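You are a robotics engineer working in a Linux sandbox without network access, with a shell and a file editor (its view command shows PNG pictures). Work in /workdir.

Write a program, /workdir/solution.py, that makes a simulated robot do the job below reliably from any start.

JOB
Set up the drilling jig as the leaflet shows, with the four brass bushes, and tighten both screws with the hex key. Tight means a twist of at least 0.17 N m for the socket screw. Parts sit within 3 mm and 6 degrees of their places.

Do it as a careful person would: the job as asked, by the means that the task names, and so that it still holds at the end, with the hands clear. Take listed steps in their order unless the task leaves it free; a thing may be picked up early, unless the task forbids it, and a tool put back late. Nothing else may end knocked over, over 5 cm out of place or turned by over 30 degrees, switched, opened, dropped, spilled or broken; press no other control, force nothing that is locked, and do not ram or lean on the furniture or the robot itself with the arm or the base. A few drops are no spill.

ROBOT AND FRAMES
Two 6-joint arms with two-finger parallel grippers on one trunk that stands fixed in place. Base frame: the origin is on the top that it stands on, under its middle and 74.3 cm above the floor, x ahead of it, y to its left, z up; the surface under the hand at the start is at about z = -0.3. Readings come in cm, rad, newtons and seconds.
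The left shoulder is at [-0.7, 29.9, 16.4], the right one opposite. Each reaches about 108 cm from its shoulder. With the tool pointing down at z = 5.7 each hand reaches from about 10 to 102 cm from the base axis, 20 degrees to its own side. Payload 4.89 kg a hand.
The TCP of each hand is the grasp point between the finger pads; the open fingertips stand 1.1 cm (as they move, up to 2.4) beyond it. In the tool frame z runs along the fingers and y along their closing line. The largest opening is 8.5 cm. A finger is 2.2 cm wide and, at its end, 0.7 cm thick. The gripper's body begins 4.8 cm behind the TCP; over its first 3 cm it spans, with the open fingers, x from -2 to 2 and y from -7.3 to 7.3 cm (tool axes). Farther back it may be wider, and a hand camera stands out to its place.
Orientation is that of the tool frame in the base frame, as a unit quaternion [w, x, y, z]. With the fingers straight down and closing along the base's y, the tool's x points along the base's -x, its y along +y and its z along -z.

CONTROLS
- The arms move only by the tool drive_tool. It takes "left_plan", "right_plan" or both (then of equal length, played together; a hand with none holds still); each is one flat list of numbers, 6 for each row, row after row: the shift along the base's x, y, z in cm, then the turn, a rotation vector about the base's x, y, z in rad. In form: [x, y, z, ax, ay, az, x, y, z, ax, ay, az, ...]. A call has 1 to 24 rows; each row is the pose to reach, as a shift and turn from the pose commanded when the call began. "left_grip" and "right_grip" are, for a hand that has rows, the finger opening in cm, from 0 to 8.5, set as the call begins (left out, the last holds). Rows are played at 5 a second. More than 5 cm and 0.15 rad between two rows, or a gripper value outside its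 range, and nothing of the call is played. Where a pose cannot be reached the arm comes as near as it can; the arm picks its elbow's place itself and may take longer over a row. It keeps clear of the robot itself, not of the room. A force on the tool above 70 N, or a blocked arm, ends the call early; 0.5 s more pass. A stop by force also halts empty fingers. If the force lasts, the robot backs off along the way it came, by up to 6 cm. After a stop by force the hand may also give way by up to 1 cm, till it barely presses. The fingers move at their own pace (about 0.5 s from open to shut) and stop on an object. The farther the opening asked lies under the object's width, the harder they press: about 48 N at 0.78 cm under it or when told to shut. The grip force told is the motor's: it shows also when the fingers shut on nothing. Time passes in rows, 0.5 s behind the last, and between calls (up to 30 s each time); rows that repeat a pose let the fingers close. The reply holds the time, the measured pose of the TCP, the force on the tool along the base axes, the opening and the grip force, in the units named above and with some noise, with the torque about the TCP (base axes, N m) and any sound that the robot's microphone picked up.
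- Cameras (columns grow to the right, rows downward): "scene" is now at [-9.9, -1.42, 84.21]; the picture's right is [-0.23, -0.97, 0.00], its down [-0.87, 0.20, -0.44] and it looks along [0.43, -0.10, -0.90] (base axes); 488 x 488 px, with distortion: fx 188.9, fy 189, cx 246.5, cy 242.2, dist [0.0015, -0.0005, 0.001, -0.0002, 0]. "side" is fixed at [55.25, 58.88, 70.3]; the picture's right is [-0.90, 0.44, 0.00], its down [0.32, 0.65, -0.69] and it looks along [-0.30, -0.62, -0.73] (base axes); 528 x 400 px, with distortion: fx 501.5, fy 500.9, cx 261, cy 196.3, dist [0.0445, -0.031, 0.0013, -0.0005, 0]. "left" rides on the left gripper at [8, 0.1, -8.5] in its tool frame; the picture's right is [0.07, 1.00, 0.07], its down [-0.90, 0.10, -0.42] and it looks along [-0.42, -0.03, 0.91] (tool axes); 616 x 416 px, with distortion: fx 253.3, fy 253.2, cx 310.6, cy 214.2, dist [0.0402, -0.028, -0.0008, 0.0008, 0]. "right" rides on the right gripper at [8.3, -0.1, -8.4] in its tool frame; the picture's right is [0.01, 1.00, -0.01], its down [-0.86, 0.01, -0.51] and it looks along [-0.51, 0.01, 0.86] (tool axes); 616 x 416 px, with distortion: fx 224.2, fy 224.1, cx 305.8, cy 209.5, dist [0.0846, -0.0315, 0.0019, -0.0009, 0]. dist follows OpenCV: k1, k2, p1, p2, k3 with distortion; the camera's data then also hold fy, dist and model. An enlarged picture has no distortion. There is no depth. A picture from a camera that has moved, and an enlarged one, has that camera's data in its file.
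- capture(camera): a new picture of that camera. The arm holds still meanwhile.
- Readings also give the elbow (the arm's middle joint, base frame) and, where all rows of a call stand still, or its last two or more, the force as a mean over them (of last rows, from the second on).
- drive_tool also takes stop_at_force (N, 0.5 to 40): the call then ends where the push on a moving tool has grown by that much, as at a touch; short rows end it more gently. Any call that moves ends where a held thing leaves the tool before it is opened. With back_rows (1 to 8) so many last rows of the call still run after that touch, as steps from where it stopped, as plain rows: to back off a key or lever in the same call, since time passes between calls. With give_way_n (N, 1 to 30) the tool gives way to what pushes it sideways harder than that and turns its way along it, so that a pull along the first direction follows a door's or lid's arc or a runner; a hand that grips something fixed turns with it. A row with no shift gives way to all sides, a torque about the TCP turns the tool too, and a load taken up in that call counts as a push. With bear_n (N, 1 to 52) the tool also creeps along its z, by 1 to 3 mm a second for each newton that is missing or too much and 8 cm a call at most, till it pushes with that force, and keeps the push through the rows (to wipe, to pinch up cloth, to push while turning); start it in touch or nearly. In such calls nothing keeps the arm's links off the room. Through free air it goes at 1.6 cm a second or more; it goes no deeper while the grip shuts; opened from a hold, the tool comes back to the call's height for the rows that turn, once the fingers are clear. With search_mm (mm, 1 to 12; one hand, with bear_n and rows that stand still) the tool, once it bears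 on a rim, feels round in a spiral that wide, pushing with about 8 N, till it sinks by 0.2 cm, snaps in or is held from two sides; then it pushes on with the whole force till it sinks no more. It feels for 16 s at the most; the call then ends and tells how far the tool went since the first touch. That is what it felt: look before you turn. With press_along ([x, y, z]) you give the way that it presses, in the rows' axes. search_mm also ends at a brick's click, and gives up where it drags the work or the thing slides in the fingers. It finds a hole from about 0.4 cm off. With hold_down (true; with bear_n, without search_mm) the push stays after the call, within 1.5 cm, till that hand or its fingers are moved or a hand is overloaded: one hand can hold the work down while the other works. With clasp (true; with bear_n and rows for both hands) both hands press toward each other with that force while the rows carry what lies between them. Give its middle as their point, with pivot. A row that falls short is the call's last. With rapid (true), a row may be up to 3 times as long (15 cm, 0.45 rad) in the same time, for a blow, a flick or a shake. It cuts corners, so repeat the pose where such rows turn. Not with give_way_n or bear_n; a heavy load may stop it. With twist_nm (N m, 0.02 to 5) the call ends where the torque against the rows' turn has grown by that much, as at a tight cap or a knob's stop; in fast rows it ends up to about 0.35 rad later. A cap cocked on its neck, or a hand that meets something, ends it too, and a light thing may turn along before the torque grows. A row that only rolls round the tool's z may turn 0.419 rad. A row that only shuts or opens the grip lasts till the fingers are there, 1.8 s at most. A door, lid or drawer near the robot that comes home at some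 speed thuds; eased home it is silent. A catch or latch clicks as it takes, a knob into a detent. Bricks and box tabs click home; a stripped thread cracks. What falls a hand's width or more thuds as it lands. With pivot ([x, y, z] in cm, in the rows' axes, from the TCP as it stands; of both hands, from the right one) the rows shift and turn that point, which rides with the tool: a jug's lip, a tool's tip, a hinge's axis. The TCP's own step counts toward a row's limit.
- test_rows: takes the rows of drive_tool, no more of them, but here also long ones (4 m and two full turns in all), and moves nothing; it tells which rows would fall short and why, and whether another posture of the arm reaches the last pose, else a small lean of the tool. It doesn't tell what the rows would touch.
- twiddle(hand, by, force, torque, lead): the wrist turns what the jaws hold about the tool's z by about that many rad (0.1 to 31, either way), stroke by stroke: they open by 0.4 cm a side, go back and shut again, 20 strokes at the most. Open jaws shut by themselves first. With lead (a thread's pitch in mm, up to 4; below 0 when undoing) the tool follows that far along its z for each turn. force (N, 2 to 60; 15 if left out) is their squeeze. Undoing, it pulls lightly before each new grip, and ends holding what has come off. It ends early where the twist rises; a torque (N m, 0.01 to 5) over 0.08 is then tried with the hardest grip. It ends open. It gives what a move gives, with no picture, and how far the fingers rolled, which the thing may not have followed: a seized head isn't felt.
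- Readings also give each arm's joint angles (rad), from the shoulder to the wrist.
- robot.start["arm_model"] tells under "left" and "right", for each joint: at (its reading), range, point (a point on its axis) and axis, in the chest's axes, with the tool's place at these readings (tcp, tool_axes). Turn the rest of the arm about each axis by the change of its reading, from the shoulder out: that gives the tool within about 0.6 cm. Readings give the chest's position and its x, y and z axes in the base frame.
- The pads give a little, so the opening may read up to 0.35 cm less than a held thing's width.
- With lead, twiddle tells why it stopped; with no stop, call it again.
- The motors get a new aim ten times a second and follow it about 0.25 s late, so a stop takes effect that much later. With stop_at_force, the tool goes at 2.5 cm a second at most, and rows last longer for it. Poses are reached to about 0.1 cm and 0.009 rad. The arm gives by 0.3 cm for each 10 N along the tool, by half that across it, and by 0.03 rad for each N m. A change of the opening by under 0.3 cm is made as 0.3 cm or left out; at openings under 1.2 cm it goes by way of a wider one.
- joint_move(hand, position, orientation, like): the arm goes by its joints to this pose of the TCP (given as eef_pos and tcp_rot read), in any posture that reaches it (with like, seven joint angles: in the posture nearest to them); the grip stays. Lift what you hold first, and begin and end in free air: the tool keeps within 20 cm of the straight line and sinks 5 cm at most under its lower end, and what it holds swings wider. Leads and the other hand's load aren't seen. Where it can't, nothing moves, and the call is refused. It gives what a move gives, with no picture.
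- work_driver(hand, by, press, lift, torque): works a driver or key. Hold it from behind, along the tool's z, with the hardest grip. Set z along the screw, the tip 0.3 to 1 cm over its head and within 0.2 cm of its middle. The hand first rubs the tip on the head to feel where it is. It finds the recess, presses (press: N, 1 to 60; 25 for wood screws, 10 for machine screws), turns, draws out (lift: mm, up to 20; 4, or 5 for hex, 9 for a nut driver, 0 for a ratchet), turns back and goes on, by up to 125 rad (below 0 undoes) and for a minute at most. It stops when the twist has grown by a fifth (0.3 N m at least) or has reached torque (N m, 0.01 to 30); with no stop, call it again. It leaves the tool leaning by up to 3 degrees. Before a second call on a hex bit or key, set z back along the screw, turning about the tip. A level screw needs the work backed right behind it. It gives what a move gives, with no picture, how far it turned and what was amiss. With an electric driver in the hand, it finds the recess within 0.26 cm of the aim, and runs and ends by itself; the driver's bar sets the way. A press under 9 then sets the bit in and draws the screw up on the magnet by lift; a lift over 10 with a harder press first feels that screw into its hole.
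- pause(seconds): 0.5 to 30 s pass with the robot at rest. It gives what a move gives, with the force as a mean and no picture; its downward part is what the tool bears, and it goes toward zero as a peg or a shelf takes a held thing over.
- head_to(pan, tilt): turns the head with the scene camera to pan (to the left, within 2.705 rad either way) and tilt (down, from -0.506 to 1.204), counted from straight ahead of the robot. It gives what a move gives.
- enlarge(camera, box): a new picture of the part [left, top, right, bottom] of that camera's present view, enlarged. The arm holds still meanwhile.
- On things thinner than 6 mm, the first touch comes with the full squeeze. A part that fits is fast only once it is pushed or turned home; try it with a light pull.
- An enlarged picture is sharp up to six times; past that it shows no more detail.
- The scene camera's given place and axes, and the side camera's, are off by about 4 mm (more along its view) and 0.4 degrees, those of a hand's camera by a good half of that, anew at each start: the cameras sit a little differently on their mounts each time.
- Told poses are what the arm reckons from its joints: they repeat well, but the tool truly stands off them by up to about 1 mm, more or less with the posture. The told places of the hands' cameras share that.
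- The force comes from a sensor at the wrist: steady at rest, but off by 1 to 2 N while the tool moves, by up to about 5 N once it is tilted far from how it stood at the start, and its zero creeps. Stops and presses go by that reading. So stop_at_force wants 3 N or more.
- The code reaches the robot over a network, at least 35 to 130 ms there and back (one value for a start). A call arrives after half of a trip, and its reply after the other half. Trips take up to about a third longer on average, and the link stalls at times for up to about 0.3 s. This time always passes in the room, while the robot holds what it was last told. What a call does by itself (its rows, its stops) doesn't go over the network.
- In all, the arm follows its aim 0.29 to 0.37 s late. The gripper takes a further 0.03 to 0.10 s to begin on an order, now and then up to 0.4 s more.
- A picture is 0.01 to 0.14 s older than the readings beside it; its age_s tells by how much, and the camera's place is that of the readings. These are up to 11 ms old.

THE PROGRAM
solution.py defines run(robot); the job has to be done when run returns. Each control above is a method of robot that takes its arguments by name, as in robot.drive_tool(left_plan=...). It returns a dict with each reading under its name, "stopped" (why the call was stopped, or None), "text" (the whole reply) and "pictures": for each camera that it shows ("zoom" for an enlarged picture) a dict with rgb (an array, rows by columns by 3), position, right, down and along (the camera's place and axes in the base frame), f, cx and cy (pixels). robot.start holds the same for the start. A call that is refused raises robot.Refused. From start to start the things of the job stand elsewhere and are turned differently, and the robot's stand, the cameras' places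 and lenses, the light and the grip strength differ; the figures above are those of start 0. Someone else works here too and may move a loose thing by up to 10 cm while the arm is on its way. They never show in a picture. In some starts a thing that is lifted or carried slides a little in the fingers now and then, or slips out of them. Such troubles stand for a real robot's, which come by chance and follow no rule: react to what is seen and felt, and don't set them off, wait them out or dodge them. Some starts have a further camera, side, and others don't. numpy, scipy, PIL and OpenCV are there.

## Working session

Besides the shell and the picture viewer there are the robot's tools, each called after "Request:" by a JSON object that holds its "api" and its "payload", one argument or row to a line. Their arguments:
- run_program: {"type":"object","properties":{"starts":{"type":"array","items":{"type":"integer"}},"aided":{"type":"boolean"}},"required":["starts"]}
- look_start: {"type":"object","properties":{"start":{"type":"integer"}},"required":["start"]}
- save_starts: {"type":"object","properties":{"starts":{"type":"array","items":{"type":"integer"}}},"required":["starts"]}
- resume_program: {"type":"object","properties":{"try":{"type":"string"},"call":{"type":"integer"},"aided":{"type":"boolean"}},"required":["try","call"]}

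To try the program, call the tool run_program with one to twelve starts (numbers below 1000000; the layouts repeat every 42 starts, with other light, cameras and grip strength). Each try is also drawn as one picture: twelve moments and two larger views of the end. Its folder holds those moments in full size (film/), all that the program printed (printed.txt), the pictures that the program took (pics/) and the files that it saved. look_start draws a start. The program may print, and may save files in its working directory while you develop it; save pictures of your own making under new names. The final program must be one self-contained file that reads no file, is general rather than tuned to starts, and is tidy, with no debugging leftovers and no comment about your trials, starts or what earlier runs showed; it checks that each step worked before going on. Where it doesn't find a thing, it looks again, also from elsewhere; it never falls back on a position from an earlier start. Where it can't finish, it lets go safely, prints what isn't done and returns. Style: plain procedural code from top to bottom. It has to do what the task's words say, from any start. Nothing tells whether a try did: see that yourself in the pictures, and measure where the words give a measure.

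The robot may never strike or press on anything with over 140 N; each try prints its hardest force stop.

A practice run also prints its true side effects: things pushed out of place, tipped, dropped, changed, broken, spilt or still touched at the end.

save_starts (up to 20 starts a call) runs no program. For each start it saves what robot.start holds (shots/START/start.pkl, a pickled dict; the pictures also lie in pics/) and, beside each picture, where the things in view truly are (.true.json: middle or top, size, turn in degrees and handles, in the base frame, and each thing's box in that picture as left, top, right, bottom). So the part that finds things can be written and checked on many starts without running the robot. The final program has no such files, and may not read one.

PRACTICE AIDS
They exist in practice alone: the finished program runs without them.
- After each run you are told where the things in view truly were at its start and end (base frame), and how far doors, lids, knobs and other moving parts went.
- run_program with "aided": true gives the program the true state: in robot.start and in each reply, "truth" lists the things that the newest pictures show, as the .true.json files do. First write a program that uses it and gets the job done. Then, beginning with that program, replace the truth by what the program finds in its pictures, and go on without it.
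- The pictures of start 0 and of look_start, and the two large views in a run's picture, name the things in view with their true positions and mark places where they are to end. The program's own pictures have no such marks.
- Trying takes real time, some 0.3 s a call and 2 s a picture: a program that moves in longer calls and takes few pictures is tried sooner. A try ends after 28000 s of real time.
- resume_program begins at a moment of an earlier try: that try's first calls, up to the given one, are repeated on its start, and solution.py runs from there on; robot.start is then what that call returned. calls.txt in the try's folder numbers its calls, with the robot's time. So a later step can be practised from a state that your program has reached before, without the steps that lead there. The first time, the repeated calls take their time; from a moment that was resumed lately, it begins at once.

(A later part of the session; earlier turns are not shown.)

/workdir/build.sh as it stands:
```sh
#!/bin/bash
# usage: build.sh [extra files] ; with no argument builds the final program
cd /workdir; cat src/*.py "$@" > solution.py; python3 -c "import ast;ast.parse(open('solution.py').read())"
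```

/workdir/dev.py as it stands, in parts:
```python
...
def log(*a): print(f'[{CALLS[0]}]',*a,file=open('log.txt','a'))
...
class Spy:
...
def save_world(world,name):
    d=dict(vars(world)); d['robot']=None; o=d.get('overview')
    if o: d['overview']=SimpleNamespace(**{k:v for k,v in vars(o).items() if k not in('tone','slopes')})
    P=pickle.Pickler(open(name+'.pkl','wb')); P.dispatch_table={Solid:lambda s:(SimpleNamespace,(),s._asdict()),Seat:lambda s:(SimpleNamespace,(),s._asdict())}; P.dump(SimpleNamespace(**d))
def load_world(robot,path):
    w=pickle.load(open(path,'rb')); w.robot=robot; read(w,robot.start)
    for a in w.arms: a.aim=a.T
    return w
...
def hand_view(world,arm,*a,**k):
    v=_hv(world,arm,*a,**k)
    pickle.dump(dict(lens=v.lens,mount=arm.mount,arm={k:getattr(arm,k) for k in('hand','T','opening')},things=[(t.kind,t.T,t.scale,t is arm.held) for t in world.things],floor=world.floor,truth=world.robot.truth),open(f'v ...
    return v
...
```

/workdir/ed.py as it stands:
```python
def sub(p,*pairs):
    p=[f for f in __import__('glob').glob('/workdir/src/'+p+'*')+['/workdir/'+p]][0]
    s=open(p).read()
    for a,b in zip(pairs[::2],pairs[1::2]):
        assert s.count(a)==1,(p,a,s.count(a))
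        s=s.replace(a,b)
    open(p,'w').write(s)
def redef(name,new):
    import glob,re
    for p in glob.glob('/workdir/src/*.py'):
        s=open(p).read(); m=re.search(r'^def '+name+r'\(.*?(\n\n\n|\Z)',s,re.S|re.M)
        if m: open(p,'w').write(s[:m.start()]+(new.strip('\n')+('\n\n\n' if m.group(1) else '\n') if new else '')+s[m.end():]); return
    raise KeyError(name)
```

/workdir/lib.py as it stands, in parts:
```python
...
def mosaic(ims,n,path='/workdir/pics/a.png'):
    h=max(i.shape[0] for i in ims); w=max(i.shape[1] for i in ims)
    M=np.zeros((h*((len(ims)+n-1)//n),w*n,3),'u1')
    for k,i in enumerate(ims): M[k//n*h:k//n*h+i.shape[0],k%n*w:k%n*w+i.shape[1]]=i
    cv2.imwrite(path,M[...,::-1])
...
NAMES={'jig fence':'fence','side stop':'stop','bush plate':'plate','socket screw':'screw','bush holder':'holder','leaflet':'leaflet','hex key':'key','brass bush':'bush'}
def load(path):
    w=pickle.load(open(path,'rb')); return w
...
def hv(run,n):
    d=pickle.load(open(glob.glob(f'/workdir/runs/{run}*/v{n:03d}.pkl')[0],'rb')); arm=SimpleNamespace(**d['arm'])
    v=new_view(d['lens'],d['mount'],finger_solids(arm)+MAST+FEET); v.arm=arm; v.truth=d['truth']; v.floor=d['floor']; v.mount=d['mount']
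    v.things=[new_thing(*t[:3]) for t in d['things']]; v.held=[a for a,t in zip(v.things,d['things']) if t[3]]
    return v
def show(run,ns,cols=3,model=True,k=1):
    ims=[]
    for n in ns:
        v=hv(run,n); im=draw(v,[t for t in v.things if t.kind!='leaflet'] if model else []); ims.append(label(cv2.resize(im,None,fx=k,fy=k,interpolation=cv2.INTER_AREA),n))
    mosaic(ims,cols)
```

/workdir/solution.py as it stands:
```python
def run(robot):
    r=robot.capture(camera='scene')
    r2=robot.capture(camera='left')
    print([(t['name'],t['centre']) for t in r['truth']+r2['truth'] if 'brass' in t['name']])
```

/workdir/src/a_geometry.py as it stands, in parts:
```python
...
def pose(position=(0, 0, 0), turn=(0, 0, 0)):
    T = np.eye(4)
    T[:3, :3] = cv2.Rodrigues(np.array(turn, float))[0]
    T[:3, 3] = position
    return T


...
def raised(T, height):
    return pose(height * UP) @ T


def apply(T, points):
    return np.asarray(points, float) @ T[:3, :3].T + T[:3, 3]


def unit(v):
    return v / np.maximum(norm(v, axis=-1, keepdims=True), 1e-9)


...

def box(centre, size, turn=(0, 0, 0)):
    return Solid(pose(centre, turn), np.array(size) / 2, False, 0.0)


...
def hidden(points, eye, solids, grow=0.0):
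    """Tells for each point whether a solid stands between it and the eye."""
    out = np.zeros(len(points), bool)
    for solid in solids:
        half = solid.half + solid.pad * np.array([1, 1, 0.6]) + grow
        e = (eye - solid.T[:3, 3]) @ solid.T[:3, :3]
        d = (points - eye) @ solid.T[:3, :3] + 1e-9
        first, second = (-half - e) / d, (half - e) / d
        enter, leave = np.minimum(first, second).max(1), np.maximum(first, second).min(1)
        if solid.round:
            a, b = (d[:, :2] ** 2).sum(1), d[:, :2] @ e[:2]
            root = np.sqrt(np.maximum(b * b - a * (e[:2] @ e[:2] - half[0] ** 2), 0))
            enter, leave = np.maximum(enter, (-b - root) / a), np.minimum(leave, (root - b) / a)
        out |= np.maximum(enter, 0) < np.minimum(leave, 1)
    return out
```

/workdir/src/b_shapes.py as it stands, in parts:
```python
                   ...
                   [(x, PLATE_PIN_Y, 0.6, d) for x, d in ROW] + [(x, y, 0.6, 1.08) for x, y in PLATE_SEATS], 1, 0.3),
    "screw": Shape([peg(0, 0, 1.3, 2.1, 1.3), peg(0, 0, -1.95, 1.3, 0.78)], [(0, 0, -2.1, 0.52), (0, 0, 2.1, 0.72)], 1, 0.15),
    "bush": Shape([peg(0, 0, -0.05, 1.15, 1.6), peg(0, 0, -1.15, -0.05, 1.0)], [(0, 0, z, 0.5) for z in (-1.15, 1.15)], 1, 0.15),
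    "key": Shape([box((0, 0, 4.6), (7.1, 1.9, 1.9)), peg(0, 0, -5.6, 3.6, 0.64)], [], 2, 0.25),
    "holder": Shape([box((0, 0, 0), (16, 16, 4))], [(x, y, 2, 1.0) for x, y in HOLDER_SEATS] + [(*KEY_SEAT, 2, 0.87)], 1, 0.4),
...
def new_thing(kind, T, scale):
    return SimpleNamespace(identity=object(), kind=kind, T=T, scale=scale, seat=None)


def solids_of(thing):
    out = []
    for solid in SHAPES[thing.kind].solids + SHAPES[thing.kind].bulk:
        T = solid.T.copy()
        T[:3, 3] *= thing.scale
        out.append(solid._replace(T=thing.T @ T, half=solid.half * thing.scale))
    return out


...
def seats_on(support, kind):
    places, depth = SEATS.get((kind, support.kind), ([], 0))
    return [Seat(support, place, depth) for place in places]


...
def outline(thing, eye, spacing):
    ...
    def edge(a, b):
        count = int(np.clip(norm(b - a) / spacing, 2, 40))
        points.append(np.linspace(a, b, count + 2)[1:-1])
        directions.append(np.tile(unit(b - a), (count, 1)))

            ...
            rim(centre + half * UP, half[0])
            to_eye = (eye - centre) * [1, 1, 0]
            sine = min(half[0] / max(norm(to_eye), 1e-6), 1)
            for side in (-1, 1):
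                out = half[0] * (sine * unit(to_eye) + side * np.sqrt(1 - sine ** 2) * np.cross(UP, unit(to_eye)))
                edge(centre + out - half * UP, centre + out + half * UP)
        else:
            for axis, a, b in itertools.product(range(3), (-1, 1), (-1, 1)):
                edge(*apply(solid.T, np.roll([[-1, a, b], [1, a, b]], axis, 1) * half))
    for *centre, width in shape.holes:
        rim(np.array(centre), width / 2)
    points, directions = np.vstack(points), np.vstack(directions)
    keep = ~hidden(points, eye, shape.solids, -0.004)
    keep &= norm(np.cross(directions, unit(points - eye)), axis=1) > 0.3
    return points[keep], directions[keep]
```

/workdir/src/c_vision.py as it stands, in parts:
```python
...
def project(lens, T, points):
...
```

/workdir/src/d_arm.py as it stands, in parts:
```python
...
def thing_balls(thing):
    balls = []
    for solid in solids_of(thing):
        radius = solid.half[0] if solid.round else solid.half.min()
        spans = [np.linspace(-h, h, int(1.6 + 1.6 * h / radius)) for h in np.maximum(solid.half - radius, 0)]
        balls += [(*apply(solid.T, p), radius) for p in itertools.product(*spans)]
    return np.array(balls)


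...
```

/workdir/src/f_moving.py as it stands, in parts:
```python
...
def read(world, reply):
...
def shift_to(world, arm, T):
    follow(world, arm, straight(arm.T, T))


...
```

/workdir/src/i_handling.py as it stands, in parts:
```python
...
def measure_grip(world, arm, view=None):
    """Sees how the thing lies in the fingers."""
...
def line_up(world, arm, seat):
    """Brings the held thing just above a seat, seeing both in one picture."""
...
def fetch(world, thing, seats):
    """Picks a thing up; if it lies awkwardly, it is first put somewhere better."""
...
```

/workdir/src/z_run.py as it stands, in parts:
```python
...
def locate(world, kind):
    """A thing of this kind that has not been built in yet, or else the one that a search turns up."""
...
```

View /workdir/pics/a.png

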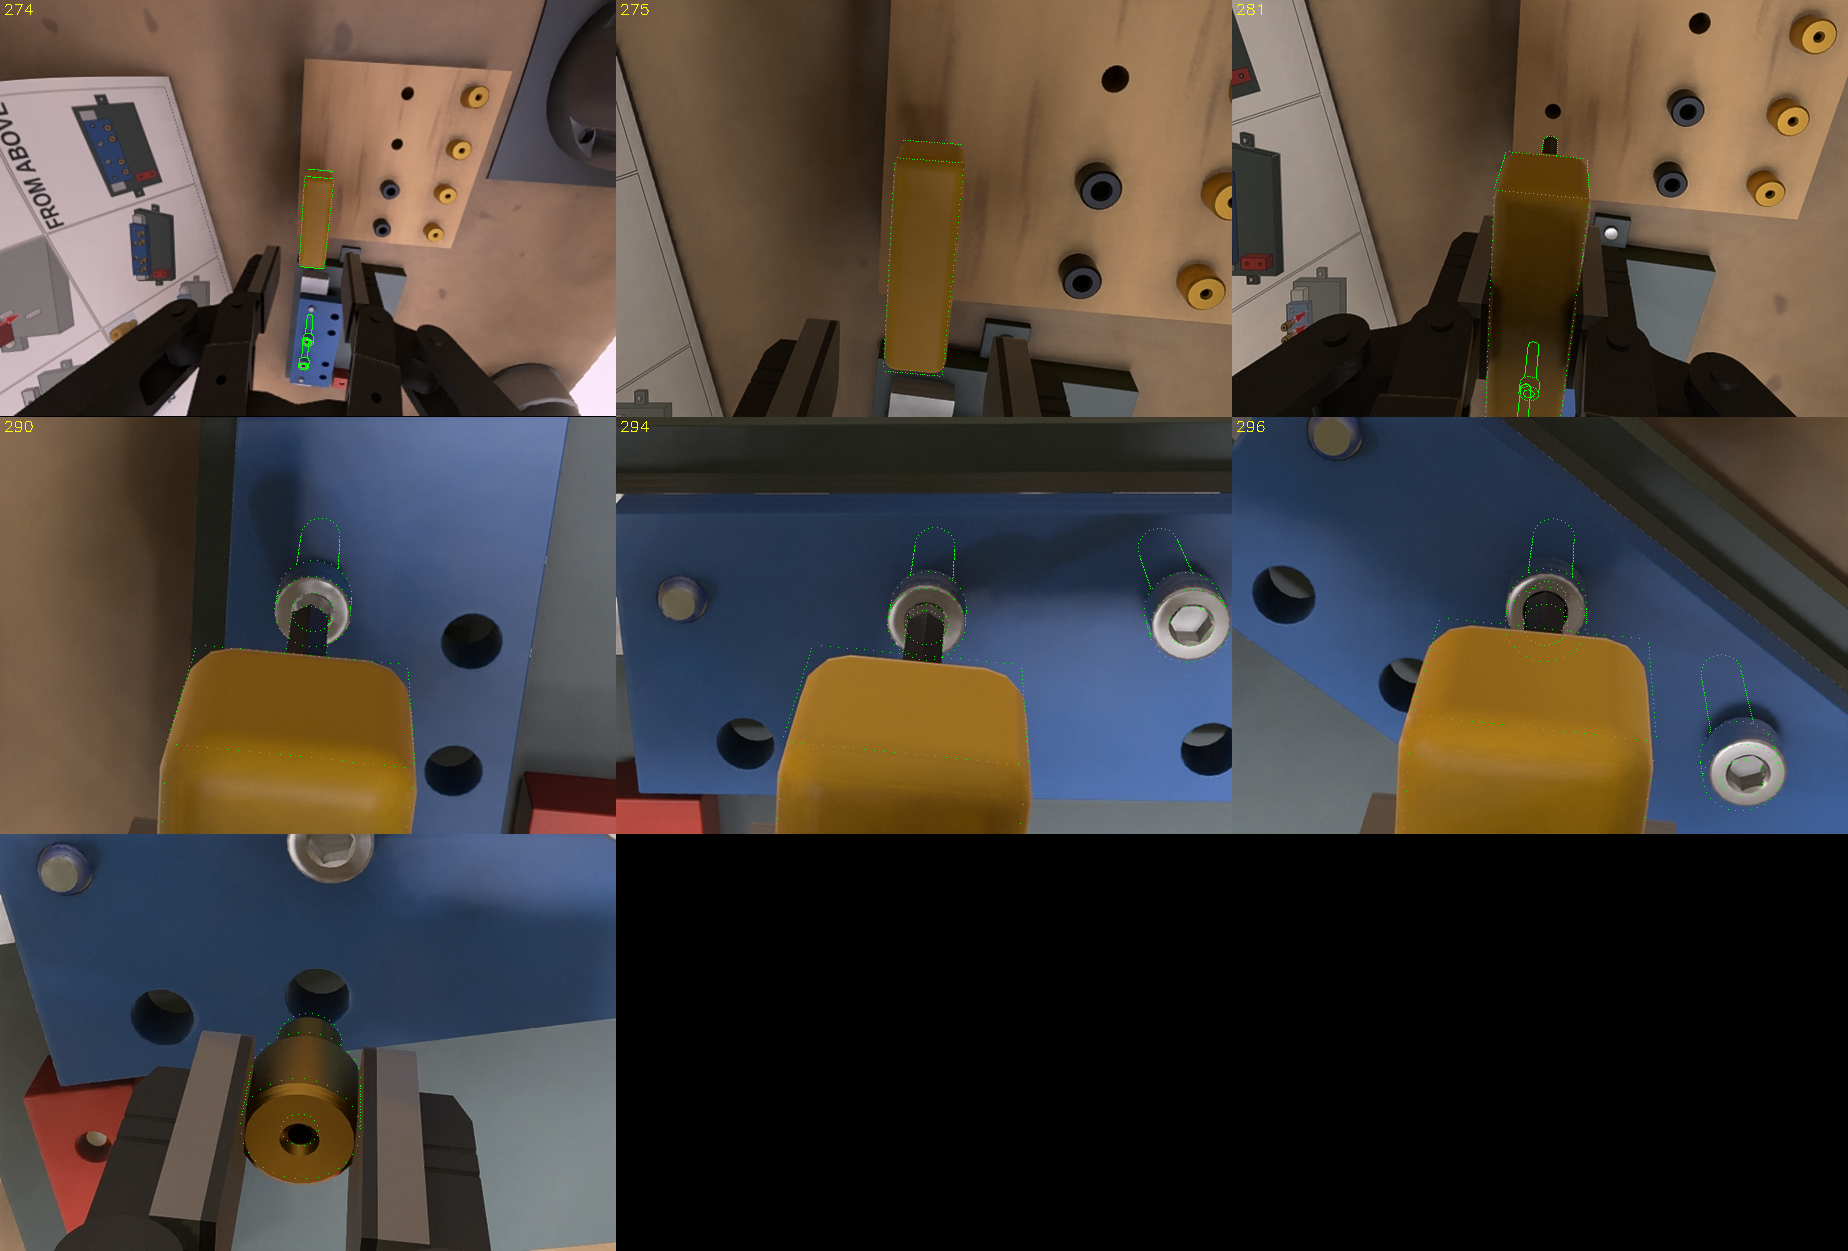

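```bash
cd /workdir && python3 -c "
from lib import *
ims=[]
for r,n in (('024_start1',450),('024_start0',344),('024_start0',379),('024_start1',374)):
    v=hv(r,n); t=[t for t in v.things if t.kind=='bush']; t=min(t,key=lambda t:norm(t.T[:3,3]-v.eye)); c=project(v.lens,v.T,t.T[:3,3]).astype(int)
    print(v.lens['f'],t.scale,c)
    ims.append(cv2.resize(cv2.getRectSubPix(v.rgb,(200,260),tuple(map(float,c))),None,fx=2.4,fy=2.4,interpolation=cv2.INTER_CUBIC))
mosaic([(255*(i/255)**.6).astype('u1') for i in ims],4)"
```

```text
1253.3 0.9608358983258806 [308 208]
1261.4 0.9909372656801512 [314 191]
1271.1 0.9909372656801512 [313 194]
1030.4 0.9608358983258806 [303 203]
```

View /workdir/pics/a.png

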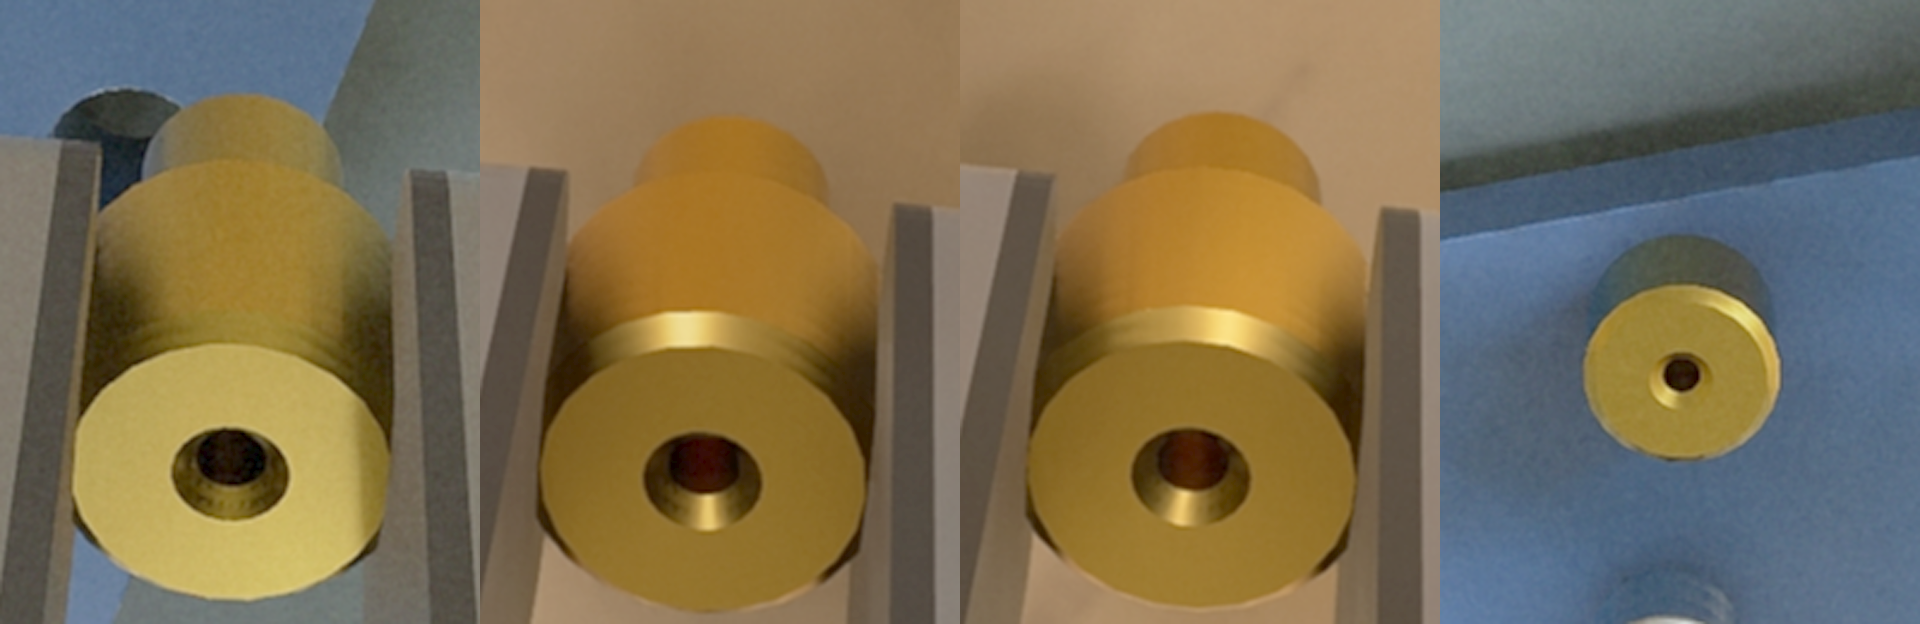

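```bash
cd /workdir && python3 - <<'E'
from ed import *
sub('a_','''def box(centre, size, turn=(0, 0, 0)):
    return Solid(pose(centre, turn), np.array(size) / 2, False, 0.0)''','''def box(centre, size, turn=(0, 0, 0), rounding=0.0):
    return Solid(pose(centre, turn), np.array(size) / 2 - rounding, False, rounding)''',
'''half = solid.half + solid.pad * np.array([1, 1, 0.6]) + grow''','''half = solid.half + solid.pad * (np.array([1, 1, 0.6]) if solid.round else 0.6) + grow''')
sub('b_','''                edge(*apply(solid.T, np.roll([[-1, a, b], [1, a, b]], axis, 1) * half))
''','''                corners = np.roll([[-1, a, b], [1, a, b]], axis, 1)
                grazed = unit(np.cross(np.eye(3)[axis], apply(inv(solid.T), eye) - corners[0] * (half + 0.7 * solid.pad)))
                grazed *= np.sign(grazed @ corners[0])
                if not solid.pad or (grazed * corners[0]).min() > -0.1:
                    edge(*apply(solid.T, corners * half + solid.pad * grazed))
''','half=solid.half * thing.scale))','half=solid.half * thing.scale, pad=solid.pad * thing.scale))')
sub('d_','''        radius = solid.half[0] if solid.round else solid.half.min()
        spans = [np.linspace(-h, h, int(1.6 + 1.6 * h / radius)) for h in np.maximum(solid.half - radius, 0)]''','''        half = solid.half + solid.pad
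        radius = half[0] if solid.round else half.min()
        spans = [np.linspace(-h, h, int(1.6 + 1.6 * h / radius)) for h in np.maximum(half - radius, 0)]''')
E
cat > t.py <<'E'
from lib import *
def collect(kind,runs):
  out=[]
  for run in runs:
    for f in sorted(glob.glob(f'runs/{run}/v*.pkl')):
        d=pickle.load(open(f,'rb'))
        if not any(h and k==kind for k,T,s,h in d['things']): continue
        v=hv(run,int(f[-7:-4])); t=v.held[0]; v.n=run[-1]+':'+f[-7:-4]
        c=[x for x in v.truth if NAMES.get(x['name'])==kind]
        if not c: continue
        v.tr=min(c,key=lambda c:norm(c['centre']-t.T[:3,3])); out.append(v)
  return out
def trial(V,kind,play=[0.1,0.05,0.1,0.01,0.05,0.01],size_play=0,verbose=False):
    E=[]
    for v in V:
        t=v.held[0]; T=pose(v.tr['centre'],np.arctan2(t.T[1,0],t.T[0,0])*UP)
        f=new_thing(kind,T,t.scale)
        for _ in range(2): f=fit(f,[v],play,[],v.arm.T@pose(2*UP),reach=.2,size_play=size_play)
        E.append([*((f.T[:3,3]-v.tr['centre'])@v.arm.T[:3,:3]),f.match,np.degrees(f.T[:3,2]@v.arm.T[:3,0]),v.tr['tilt']]); v.f=f
        if verbose: print(v.n,np.array(E[-1]))
    E=np.array(E); return np.r_[np.median(E[:,:3],0),E[:,3].mean(),np.median(E[:,4])],E.std(0)[[0,1,2,4]]
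R=['024_start0','024_start1','024_start3']
if __name__=='__main__':
  V=collect('bush',R)[::2]; print(len(V))
  def B(top=1.46,ch=.08,cs=.54,tip=1.05,d=1.6,low=-.05): return Shape([peg(0,0,low,1.15-ch,d),peg(0,0,-tip,low,1.0)],[(0,0,1.15,top),(0,0,1.15,cs),(0,0,-1.15,.85)],1,.15)
  print(trial(V,'bush'))
  np.set_printoptions(precision=3)
  for k in [{},{'top':1.42},{'top':1.44},{'top':1.48},{'ch':.06},{'ch':.1},{'ch':.12},{'cs':.5},{'tip':1.15},{'tip':.95},{'low':0},{'low':-.1}]:
    SHAPES['bush']=B(**k); print(k,*trial(V,'bush'))
E
python3 t.py
```

```text
19
(array([-0.01,  0.02, -0.02,  0.59,  2.14]), array([0.03, 0.05, 0.06, 3.41]))
{} [-0.08   0.02   0.118  0.711 -0.617] [0.035 0.051 0.046 2.586]
{'top': 1.42} [-0.071  0.021  0.096  0.798 -0.675] [0.028 0.052 0.034 2.511]
{'top': 1.44} [-0.093  0.02   0.121  0.767 -0.86 ] [0.032 0.052 0.043 2.562]
{'top': 1.48} [-0.07   0.017  0.08   0.684 -0.098] [0.034 0.051 0.04  2.472]
{'ch': 0.06} [-0.095  0.019  0.151  0.695 -0.881] [0.036 0.051 0.055 2.835]
{'ch': 0.1} [-0.063  0.019  0.081  0.707 -0.493] [0.03  0.05  0.043 2.421]
{'ch': 0.12} [-0.024  0.015  0.02   0.708 -0.733] [0.028 0.052 0.04  2.501]
{'cs': 0.5} [-0.062  0.02   0.073  0.735 -0.229] [0.041 0.052 0.041 2.552]
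{'tip': 1.15} [-0.082  0.02   0.09   0.631  1.582] [0.031 0.052 0.04  3.058]
{'tip': 0.95} [-0.056  0.022  0.106  0.723 -2.702] [0.031 0.052 0.043 2.533]
{'low': 0} [-0.062  0.019  0.084  0.646  0.008] [0.043 0.051 0.055 2.481]
{'low': -0.1} [-0.142  0.021  0.181  0.791 -1.475] [0.034 0.051 0.04  2.559]
```

```bash
cd /workdir && cat > t2.py <<'E'
from t import *
np.set_printoptions(precision=3)
def descend(kind,make,p,step,V,rounds=3):
    def score(p):
        SHAPES[kind]=make(**p); m,s=trial(V,kind); return m[3]-.5*abs(m[2])-.3*s[2]-.01*abs(m[4]),m,s
    best=score(p)
    for r in range(rounds):
        for k in p:
            for d in (step[k],-step[k]):
                while True:
                    q=dict(p); q[k]=round(p[k]+d,3); s=score(q)
                    if s[0]>best[0]+.002: best,p=s,q
                    else: break
        print(p,*best,flush=True)
def B(top,ch,cs,tip,d,low): return Shape([peg(0,0,low,1.15-ch,d),peg(0,0,-tip,low,1.0)],[(0,0,1.15,top),(0,0,1.15,cs)],1,.15)
def K(L,W,H,r,z,d,tip): return Shape([box((0,0,z),(L,W,H),rounding=r),peg(0,0,-tip,3.6,d)],[],2,.25)
def S(top,ch,cs,tip,d,sh): return Shape([peg(0,0,1.3,2.1-ch,d),peg(0,0,-tip,1.3,sh)],[(0,0,-2.1,.52),(0,0,2.1,top),(0,0,2.1,cs)],1,.15)
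if sys.argv[1]=='b':
    p=dict(top=1.4,ch=.1,cs=.5,tip=1.05,d=1.6,low=-.05); descend('bush',B,p,{k:.02 for k in p},collect('bush',R)[::2],2)
elif sys.argv[1]=='s':
    p=dict(top=1.14,ch=.08,cs=.72,tip=1.95,d=1.3,sh=.78); descend('screw',S,p,{k:.02 for k in p},[v for v in collect('screw',R) if v.tr['tilt']<3],2)
else:
    p=dict(L=7.2,W=2.0,H=2.0,r=.4,z=4.6,d=.62,tip=5.6); descend('key',K,p,{k:.04 for k in p},[v for v in collect('key',R) if v.tr['tilt']<2],2)
E
for k in b k s; do python3 t2.py $k > /tmp/o$k & done; wait; cat /tmp/ob /tmp/ok /tmp/os; nproc
```

```text
{'top': 1.4, 'ch': 0.12, 'cs': 0.5, 'tip': 1.05, 'd': 1.6, 'low': -0.05} 0.887548467147793 [-0.012  0.022 -0.004  0.902 -0.18 ] [0.031 0.052 0.037 2.488]
{'top': 1.4, 'ch': 0.12, 'cs': 0.5, 'tip': 1.05, 'd': 1.6, 'low': -0.05} 0.887548467147793 [-0.012  0.022 -0.004  0.902 -0.18 ] [0.031 0.052 0.037 2.488]
{'L': 7.08, 'W': 1.96, 'H': 2.12, 'r': 0.36, 'z': 4.56, 'd': 0.62, 'tip': 5.6} 0.8124749136810505 [ 0.006  0.02  -0.001  0.834  0.803] [0.042 0.036 0.042 0.788]
{'L': 7.08, 'W': 1.96, 'H': 2.12, 'r': 0.32, 'z': 4.52, 'd': 0.62, 'tip': 5.6} 0.8331074144201595 [-0.013  0.021  0.006  0.854  0.607] [0.042 0.037 0.039 0.797]
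{'top': 1.14, 'ch': 0.1, 'cs': 0.72, 'tip': 1.95, 'd': 1.28, 'sh': 0.78} 0.2042200485295519 [ -0.035   0.027   0.002   0.598 -36.47 ] [0.049 0.04  0.095 4.879]
{'top': 1.14, 'ch': 0.1, 'cs': 0.72, 'tip': 1.95, 'd': 1.28, 'sh': 0.78} 0.2042200485295519 [ -0.035   0.027   0.002   0.598 -36.47 ] [0.049 0.04  0.095 4.879]
2
```

```bash
cd /workdir && python3 - <<'E'
from ed import *
sub('b_','''Shape([peg(0, 0, 1.3, 2.1, 1.3), peg(0, 0, -1.95, 1.3, 0.78)], [(0, 0, -2.1, 0.52), (0, 0, 2.1, 0.72)], 1, 0.15)''',
'''Shape([peg(0, 0, 1.3, 2.0, 1.29), peg(0, 0, -1.95, 1.3, 0.78)], [(0, 0, -2.1, 0.52), (0, 0, 2.1, 0.72), (0, 0, 2.1, 1.14)], 1, 0.15)''',
'''Shape([peg(0, 0, -0.05, 1.15, 1.6), peg(0, 0, -1.15, -0.05, 1.0)], [(0, 0, z, 0.5) for z in (-1.15, 1.15)], 1, 0.15)''',
'''Shape([peg(0, 0, -0.05, 1.03, 1.6), peg(0, 0, -1.05, -0.05, 1.0)], [(0, 0, 1.15, 1.4), (0, 0, 1.15, 0.5), (0, 0, -1.15, 0.4)], 1, 0.15)''',
'''Shape([box((0, 0, 4.6), (7.1, 1.9, 1.9)), peg(0, 0, -5.6, 3.6, 0.64)], [], 2, 0.25)''',
'''Shape([box((0, 0, 4.52), (7.08, 1.96, 2.12), rounding=0.33), peg(0, 0, -5.6, 3.6, 0.62)], [], 2, 0.25)''')
E
cat > t2.py <<'E'
from t import *
for kind in ('key','bush'):
  last=None
  for v in collect(kind,R):
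    t=v.held[0]; arm=v.arm
    n=int(v.n[2:])
    if last is None or v.n[0]!=last[0] or (kind=='bush' and n-last[1]>8):
        g=inv(arm.T)@t.T; a=np.arctan2(g[1,0],g[0,0]); 
        if kind=='key': a=round(a/np.pi)*np.pi
        grip=pose((0,0,(4.85 if kind=='key' else 2.7)+(t.scale-1)*2),a*UP)@pose(turn=np.pi*X)
    last=v.n[0],n
    t.T=arm.T@grip; arm.held=t; w=SimpleNamespace(things=v.things)
    try: b=measure_grip(w,arm,v)
    except Trouble as e: print(e); continue
    grip=arm.grip
    if kind=='key' or n%2: print(v.n,kind,'err',(t.T[:3,3]-v.tr['centre'])@arm.T[:3,:3],'m%.2f'%b.match,'tilt %.1f'%np.degrees(np.arccos(t.T[2,2])),v.tr['tilt'],'in tool',grip[:3,3],'%.1f'%np.degrees(grip[0,2]))
E
python3 t2.py
```

```text
0:281 key err [-0.04 -0.02  0.11] m0.82 tilt 0.4 0 in tool [-0.03  0.01  4.86] 0.5
0:284 key err [-0.04 -0.04  0.02] m0.91 tilt 0.5 0 in tool [-0.07  0.    4.82] 0.6
0:287 key err [ 0.   -0.01 -0.01] m0.88 tilt 0.1 0 in tool [0.01 0.01 4.76] 0.7
0:290 key err [ 0.   -0.01  0.  ] m0.86 tilt 0.1 0 in tool [0.01 0.02 4.74] 0.7
0:294 key err [ 0.04  0.03 -0.05] m0.88 tilt 0.3 0 in tool [-0.04  0.03  4.74] 0.7
0:296 key err [ 0.05 -0.01  0.  ] m0.85 tilt 0.5 0 in tool [0.   0.01 4.7 ] 0.6
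0:303 key err [ 0.05 -0.02 -0.07] m0.90 tilt 0.4 0 in tool [0.02 0.02 4.66] 0.8
0:306 key err [-0.03 -0.04 -0.02] m0.86 tilt 0.2 1 in tool [-0.02  0.03  4.74] 0.7
0:309 key err [-0.03 -0.04 -0.05] m0.86 tilt 0.3 0 in tool [-0.05  0.01  4.73] 0.8
0:313 key err [0.01 0.08 0.  ] m0.85 tilt 1.3 1 in tool [-0.01  0.03  4.74] 0.6
0:318 key err [-0.01  0.01 -0.02] m0.74 tilt 0.5 1 in tool [-0.02  0.01  4.76] 0.5
0:321 key err [0.01 0.02 0.  ] m0.81 tilt 0.5 0 in tool [-0.02  0.03  4.76] 0.7
0:324 key err [-0.03  0.03 -0.01] m0.84 tilt 0.5 0 in tool [-0.04  0.02  4.75] 0.5
1:293 key err [-0.03  0.04  0.04] m0.83 tilt 0.4 0 in tool [0.04 0.   4.79] 0.4
1:296 key err [0.02 0.   0.12] m0.87 tilt 0.3 1 in tool [0.02 0.02 4.77] 0.4
1:299 key err [0.04 0.07 0.02] m0.87 tilt 0.2 0 in tool [0.08 0.02 4.66] 0.5
1:302 key err [ 0.05  0.08 -0.02] m0.88 tilt 0.2 0 in tool [0.09 0.   4.65] 0.5
1:306 key err [-0.07 -0.03 -0.02] m0.90 tilt 1.5 1 in tool [0.01 0.02 4.72] 0.6
1:311 key err [-0.06 -0.02  0.06] m0.88 tilt 0.3 0 in tool [0.05 0.   4.73] 0.4
1:314 key err [ 0.07  0.01 -0.05] m0.90 tilt 0.5 0 in tool [0.08 0.03 4.64] 0.4
1:317 key err [ 0.08  0.03 -0.02] m0.87 tilt 0.5 0 in tool [0.12 0.01 4.69] 0.4
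1:321 key err [-0.04  0.03 -0.14] m0.80 tilt 1.3 1 in tool [-0.    0.03  4.88] 1.7
1:326 key err [-0.36  0.   -0.74] m0.64 tilt 9.0 0 in tool [-0.33  0.    4.88] 9.4
1:329 key err [-0.75 -0.   -0.92] m0.73 tilt 15.0 1 in tool [-0.69  0.03  4.79] 14.2
1:332 key err [-0.81  0.1  -0.87] m0.83 tilt 14.0 1 in tool [-0.73  0.03  4.8 ] 14.5
3:336 key err [0.2  0.03 0.06] m0.76 tilt 2.4 0 in tool [-0.16  0.03  5.16] -0.1
3:339 key err [ 0.22 -0.03  0.07] m0.84 tilt 7.8 10 in tool [-0.12  0.02  5.19] -0.3
3:342 key err [0.26 0.08 0.17] m0.62 tilt 0.3 3 in tool [-0.07  0.03  5.24] -1.3
3:345 key err [0.19 0.06 0.1 ] m0.73 tilt 2.2 0 in tool [-0.14  0.03  5.23] 0.1
3:349 key err [ 0.09 -0.03  0.17] m0.84 tilt 1.7 3 in tool [-0.26  0.02  5.28] 0.8
3:354 key err [0.14 0.09 0.05] m0.82 tilt 1.7 0 in tool [-0.21  0.03  5.21] 0.5
3:357 key err [0.19 0.02 0.1 ] m0.84 tilt 2.1 0 in tool [-0.18  0.04  5.21] 0.2
3:360 key err [0.12 0.12 0.06] m0.68 tilt 4.0 3 in tool [-0.25  0.06  5.19] 1.1
3:364 key err [0.11 0.04 0.04] m0.76 tilt 7.9 7 in tool [-0.3   0.05  5.18] 1.5
3:366 key err [-0.09  0.05  0.09] m0.82 tilt 5.4 6 in tool [-0.43  0.04  5.21] 2.6
3:371 key err [0.06 0.03 0.1 ] m0.82 tilt 3.9 3 in tool [-0.33  0.04  5.21] 1.5
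3:374 key err [-0.05  0.1   0.07] m0.81 tilt 4.1 4 in tool [-0.39  0.03  5.17] 2.5
3:377 key err [0.03 0.07 0.07] m0.73 tilt 1.0 0 in tool [-0.35  0.03  5.21] 1.7
3:380 key err [-0.09  0.12  0.09] m0.75 tilt 3.5 4 in tool [-0.43  0.05  5.16] 2.6
0:347 bush err [0.01 0.01 0.  ] m0.93 tilt 2.0 2 in tool [-0.04  0.02  2.72] 0.1
0:353 bush err [-0.02 -0.01  0.01] m0.91 tilt 2.1 2 in tool [-0.07  0.01  2.7 ] -0.1
0:359 bush err [ 0.03  0.02 -0.03] m0.92 tilt 2.2 2 in tool [-0.07  0.01  2.71] -0.1
0:379 bush err [0.   0.1  0.07] m0.90 tilt 0.4 0 in tool [-0.01  0.03  2.76] 0.2
0:385 bush err [-0.01  0.03 -0.04] m0.94 tilt 3.3 3 in tool [-0.01  0.02  2.7 ] 0.1
0:411 bush err [ 0.07  0.   -0.04] m0.93 tilt 2.2 2 in tool [0.01 0.   2.64] -0.1
0:417 bush err [0.05 0.07 0.01] m0.87 tilt 2.3 2 in tool [ 0.04 -0.01  2.64] -0.2
0:423 bush err [-0.02  0.05 -0.02] m0.87 tilt 2.2 2 in tool [-0.    0.    2.64] -0.1
0:441 bush err [ 0.05 -0.02 -0.1 ] m0.93 tilt 0.4 0 in tool [ 0.01 -0.    2.76] -7.9
0:447 bush err [-0.03  0.1   0.  ] m0.93 tilt 3.2 3 in tool [-0.01  0.04  2.82] -8.3
1:353 bush err [-0.04  0.02 -0.03] m0.84 tilt 2.7 3 in tool [-0.03 -0.02  2.69] -0.2
1:359 bush err [-0.01  0.   -0.01] m0.91 tilt 0.9 1 in tool [ 0.02 -0.    2.65] -0.2
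1:365 bush err [-0.06  0.02  0.01] m0.91 tilt 1.5 2 in tool [-0.01  0.02  2.64] -0.2
1:387 bush err [-0.02 -0.02  0.04] m0.86 tilt 0.0 0 in tool [-0.01 -0.02  2.64] -0.2
1:393 bush err [-0.07  0.01  0.02] m0.96 tilt 2.9 3 in tool [-0.01  0.    2.67] -0.5
1:419 bush err [-0.02 -0.04  0.05] m0.83 tilt 2.6 3 in tool [ 0.02 -0.04  2.64] -0.3
1:425 bush err [-0.03 -0.02 -0.05] m0.84 tilt 2.7 2 in tool [ 0.03 -0.01  2.66] -0.5
1:445 bush err [ 0.02  0.03 -0.02] m0.89 tilt 0.2 0 in tool [-0.07 -0.    2.62] -0.3
1:453 bush err [-0.02 -0.07 -0.03] m0.89 tilt 2.9 3 in tool [-0.1  -0.03  2.61] -0.1
```

```bash
cd /workdir && ls runs/024_start*/w*.pkl && cat > exp/e8.py <<'E'
def resume(robot):
    best=None
    import glob
    for p in glob.glob('/workdir/runs/*/w*.pkl'):
        if p.split('/')[-2][:3] not in RUNS: continue
        w=pickle.load(open(p,'rb'))
        d=sum(norm(a.T[:3,3]-robot.start[a.hand+'_eef_pos']) for a in w.arms)
        if not best or d<best[0]: best=d,p
    CALLS[0]=int(best[1].split('/w')[-1][:-4]); log('resume',best)
    return load_world(robot,best[1])
RUNS=['024']
def run2(robot):
    robot=Spy(robot); w=resume(robot)
    screws=[t for t in w.things if t.kind=='screw']
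    seats=[seats_on(s,'key')[0] for s in screws]
    arm=fetch(w,locate(w,'key'),seats)
    for seat in seats:
        for k in range(4):
            line_up(w,arm,seat)
            if not k: save_world(w,f'w{CALLS[0]}')
            log('tip in tool',apply(arm.grip,-5.6*w.scale*UP),arm.q)
            r=read(w,robot.work_driver(hand=arm.hand,by=40,press=10,lift=5,torque=0.3)); arm.aim=arm.T
            hand_view(w,arm,seat.support.T[:3,3]+2*UP,3)
            shift_to(w,arm,raised(arm.T,2))
            if 'twist' in (r['stopped'] or ''): break
E
./build.sh dev.py exp/e8.py
```

```text
runs/024_start0/w134.pkl
runs/024_start0/w270.pkl
runs/024_start0/w292.pkl
runs/024_start0/w311.pkl
runs/024_start0/w331.pkl
runs/024_start1/w182.pkl
runs/024_start1/w276.pkl
runs/024_start1/w304.pkl
runs/024_start1/w319.pkl
runs/024_start1/w339.pkl
runs/024_start3/w205.pkl
runs/024_start3/w325.pkl
runs/024_start3/w347.pkl
runs/024_start3/w362.pkl
```

Request:
{"api": "resume_program", "payload": {
  "try": "024_start1",
  "call": 276,
  "aided": true
}}

```text
start 1: the program crashed; ended at 378 s after 0 calls; force stops 0; side effects: none; picture: runs/028_start1/film.png
truly, at the start (base frame, cm): jig fence middle [13.5, 24.7, 0.1], turned 143.0 degrees; side stop middle [28.2, 21.1, 0.2], turned 18.0 degrees; bush plate middle [48.9, 36.3, 0.0], turned -1.0 degrees; brass bush middle [12.4, -15.5, 3.4], turned -160.0 degrees; brass bush middle [14.8, -18.5, 3.4], turned 14.0 degrees; brass bush middle [17.2, -21.5, 3.4], turned -75.0 degrees; brass bush middle [19.6, -24.5, 3.4], turned -145.0 degrees; socket screw middle [22.7, 12.0, -0.1], turned 26.0 degrees; socket screw middle [20.9, -36.0, -0.1], turned -108.0 degrees; leaflet middle [55.3, -0.5, 12.4],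 turned -107.0 degrees; hex key middle [22.8, -10.8, 5.2], turned -51.0 degrees
truly, at the end (base frame, cm): jig fence middle [35.1, 3.1, 1.9], turned -95.0 degrees; side stop middle [28.6, 11.4, 2.0], turned -95.0 degrees; bush plate middle [33.9, 3.2, 3.1], turned -95.0 degrees; brass bush middle [12.4, -15.5, 3.4], turned -160.0 degrees; brass bush middle [14.8, -18.5, 3.4], turned 14.0 degrees; brass bush middle [17.2, -21.5, 3.4], turned -75.0 degrees; brass bush middle [19.6, -24.5, 3.4], turned -145.0 degrees; socket screw middle [35.3, 5.2, 2.7], turned 180.0 degrees; socket screw middle [34.9, 1.0, 2.7], turned -76.0 degrees; hex key middle [22.8, -10.8, 5.2], turned -51.0 degrees; leaflet middle [55.3, -0.5, 12.4], turned -107.0 degrees; black bush middle [18.5, -15.5, 3.4], turned -51.0 degrees; black bush middle [16.1, -12.5, 3.4], turned -51.0 degrees; bush holder middle [20.1, -16.7, 1.4], turned -51.0 degrees
Traceback (most recent call last):
KeyError: 'run'
```

```bash
cd /workdir && grep -v measure_grip runs/028_start1/log.txt | sed "s/{'hand.*0.3}//" | cut -c1-200
```

```text
grep: runs/028_start1/log.txt: No such file or directory
```

```bash
cd /workdir && grep -n "^def run" solution.py; wc -l solution.py runs/028_start1/solution.py; ls -la --time-style=full-iso solution.py runs/028_start1/; df -h /workdir | tail -1; du -sh runs
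```

```text
1509:def run2(robot):
  1522 solution.py
  1522 runs/028_start1/solution.py
  3044 total
-rw-r--r-- 1 agent agent 76290 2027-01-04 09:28:15.661715227 +0000 solution.py

runs/028_start1/:
total 1216
drwxr-xr-x  4 agent agent    4096 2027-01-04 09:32:11.694519971 +0000 .
drwxr-xr-x 46 agent agent    4096 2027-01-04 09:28:28.214510545 +0000 ..
-rw-r--r--  1 agent agent    5875 1970-01-01 00:00:00.000000000 +0000 calls.txt
drwxr-xr-x  2 agent agent    4096 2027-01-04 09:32:11.686519971 +0000 film
-rw-r--r--  1 agent agent 1138099 1970-01-01 00:00:00.000000000 +0000 film.png
drwxr-xr-x  2 agent agent    4096 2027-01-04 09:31:59.107117957 +0000 pics
-rw-r--r--  1 agent agent     315 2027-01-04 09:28:28.886510574 +0000 printed.txt
-rw-r--r--  1 agent agent   76290 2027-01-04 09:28:28.220607159 +0000 solution.py
/dev/vda        252G  2.9G   79G   4% /
1.3G	runs
```

```bash
cd /workdir && head -3 exp/e7.py >> dev.py && sed -n '1,10p' exp/e8.py >> dev.py && sed -i '1,10d' exp/e8.py && sed -i '1,3d' exp/e7.py && tail -15 dev.py | head -5 && ./build.sh dev.py exp/e8.py && grep -c "^def run" solution.py
```

```text
    return r
for n in 'find look_at search_by_hand forget pick measure_grip put tighten install halfway_seat free_hand'.split(): traced(n)
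def run(robot):
    try: run2(robot)
    except Exception: log(traceback.format_exc()); print("CRASH")
2
```

Request:
{"api": "resume_program", "payload": {
  "try": "024_start1",
  "call": 276,
  "aided": true
}}

```text
start 1: the program ran to its end; ended at 535 s after 53 calls; force stops 0; side effects: jig key is still touched; picture: runs/029_start1/film.png
truly, at the start (base frame, cm): jig fence middle [13.5, 24.7, 0.1], turned 143.0 degrees; side stop middle [28.2, 21.1, 0.2], turned 18.0 degrees; bush plate middle [48.9, 36.3, 0.0], turned -1.0 degrees; brass bush middle [12.4, -15.5, 3.4], turned -160.0 degrees; brass bush middle [14.8, -18.5, 3.4], turned 14.0 degrees; brass bush middle [17.2, -21.5, 3.4], turned -75.0 degrees; brass bush middle [19.6, -24.5, 3.4], turned -145.0 degrees; socket screw middle [22.7, 12.0, -0.1], turned 26.0 degrees; socket screw middle [20.9, -36.0, -0.1], turned -108.0 degrees; leaflet middle [55.3, -0.5, 12.4], turned -107.0 degrees; hex key middle [22.8, -10.8, 5.2], turned -51.0 degrees
truly, at the end (base frame, cm): jig fence middle [35.1, 3.1, 1.9], turned -95.0 degrees; side stop middle [28.6, 11.4, 2.0], turned -95.0 degrees; bush plate middle [33.9, 3.2, 3.1], turned -95.0 degrees; brass bush middle [12.4, -15.5, 3.4], turned -160.0 degrees; brass bush middle [14.8, -18.5, 3.4], turned 14.0 degrees; brass bush middle [17.2, -21.5, 3.4], turned -75.0 degrees; brass bush middle [19.6, -24.5, 3.4], turned -145.0 degrees; socket screw middle [35.3, 5.2, 2.4], turned -24.0 degrees; socket screw middle [34.9, 1.0, 2.7], turned -76.0 degrees; hex key middle [35.0, 1.8, 11.3], turned -94.0 degrees; leaflet middle [55.3, -0.5, 12.4], turned -107.0 degrees; black bush middle [16.1, -12.5, 3.4], turned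 -51.0 degrees; black bush middle [18.5, -15.5, 3.4], turned -51.0 degrees; bush holder middle [20.1, -16.7, 1.4], turned -51.0 degrees
CRASH
```

```bash
cd /workdir; grep -v measure_grip runs/029_start1/log.txt | sed "s/{'hand.*0.3}//" | cut -c1-200
```

```text
[276] resume (np.float64(0.04685557720282267), '/workdir/runs/024_start1/w276.pkl')
[276]   grasp <key [ 22.71 -10.86   5.19] yaw -51.0 tilt 0.0> plan(left 1.02 1.02 zin[ 0.  0. -1.])
[287]     inspect <key [ 22.91 -10.86   5.2 ] yaw -51.9 tilt 0.0 m0.87 s1.00>
[293] pick  <key [ 22.94 -10.81  12.74] yaw -51.6 tilt 0.4> [seat(screw,[35.29  5.18 10.02]) seat(screw,[34.92  0.97  9.95])] -> left
[299]    off [ 0.06  0.07 -1.94 -0.04 -0.07  0.  ] <screw [35.36  5.25  2.88] yaw -94.9 tilt 0.0 m0.69 s0.63>
[302]    off [ 0.04 -0.02 -0.79 -0.04 -0.08 -0.  ] <screw [35.34  5.23  2.89] yaw -94.9 tilt 0.0 m0.65 s0.55>
[304] tip in tool [ 0.05  0.02 10.09] [ 0.61  0.03  2.05  2.07  1.57 -1.04]
[305]   * work_driver  t 468.5  {'turned': 5.777} [35.32, 5.12, 14.92] F [-0.5, -0.2, -1.5] M [0.03, -0.06, 0.01] 1.87
[314]    off [ 0.05  0.01 -1.95  0.03  0.25  0.  ] <screw [35.35  5.28  2.87] yaw -94.9 tilt 0.0 m0.63 s0.62>
[317]    off [ 0.03 -0.08 -0.8  -0.01  0.25  0.  ] <screw [35.33  5.29  2.85] yaw -94.9 tilt 0.0 m0.66 s0.55>
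[319] tip in tool [ 0.07  0.03 10.1 ] [ 0.61  0.03  2.06  2.08  1.58 -1.05]
[320]   * work_driver  t 526.6 the twist has grown {'turned': 8.587} [35.32, 5.17, 14.75] F [1.1, 1.3, 0.4] M [-0.04, -0.02, -0.34] 1.9
[329] Traceback (most recent call last):
  File "solution.py", line 1499, in run
    try: run2(robot)
         ~~~~^^^^^^^
  File "solution.py", line 1519, in run2
    line_up(w,arm,seat)
    ~~~~~~~^^^^^^^^^^^^
  File "solution.py", line 1287, in line_up
    raise Trouble(f"the {support.kind} is not where it was seen")
<run_path>.Trouble: the screw is not where it was seen
```

```bash
cd /workdir && grep measure_grip runs/029_start1/log.txt | tail -3; sed -n '/^def run(/,$p' dev.py; python3 -c "
from lib import *
show('029_start1',[302,306,321,326,329],3)
for n in (321,326,329): v=hv('029_start1',n); print([t for t in v.truth if 'key' in t['name']],v.arm.T[:3,3])"
```

```text
[317] measure_grip  left  -> <key [35.3   5.37 10.76] yaw -95.1 tilt 0.2 m0.88 s0.38>
[326] measure_grip  left -> <key [34.85  0.22 14.41] yaw -94.5 tilt 13.1 m0.64 s0.36>
[329] measure_grip  left  -> <key [34.95  0.93 11.81] yaw -93.8 tilt 0.4 m0.70 s0.29>
def run(robot):
    try: run2(robot)
    except Exception: log(traceback.format_exc()); print("CRASH")
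def resume(robot):
    best=None
    import glob
    for p in glob.glob('/workdir/runs/*/w*.pkl'):
        if p.split('/')[-2][:3] not in RUNS: continue
        w=pickle.load(open(p,'rb'))
        d=sum(norm(a.T[:3,3]-robot.start[a.hand+'_eef_pos']) for a in w.arms)
        if not best or d<best[0]: best=d,p
    CALLS[0]=int(best[1].split('/w')[-1][:-4]); log('resume',best)
    return load_world(robot,best[1])
[{'name': 'hex key', 'centre': [35.3, 5.2, 9.4], 'size': [6.9, 1.9, 10.8], 'yaw': 10.0, 'tilt': 0, 'foot_top_z': [4.0, 14.8]}] [35.32  5.17 14.75]
[{'name': 'hex key', 'centre': [34.9, 0.9, 13.7], 'size': [6.9, 1.9, 10.8], 'yaw': -95.0, 'tilt': 0, 'foot_top_z': [8.3, 19.1]}] [34.88  0.86 19.07]
[{'name': 'hex key', 'centre': [35.0, 1.8, 11.3], 'size': [6.9, 1.9, 10.8], 'yaw': -94.0, 'tilt': 13, 'foot_top_z': [5.3, 17.3]}] [34.9   0.52 16.51]
```

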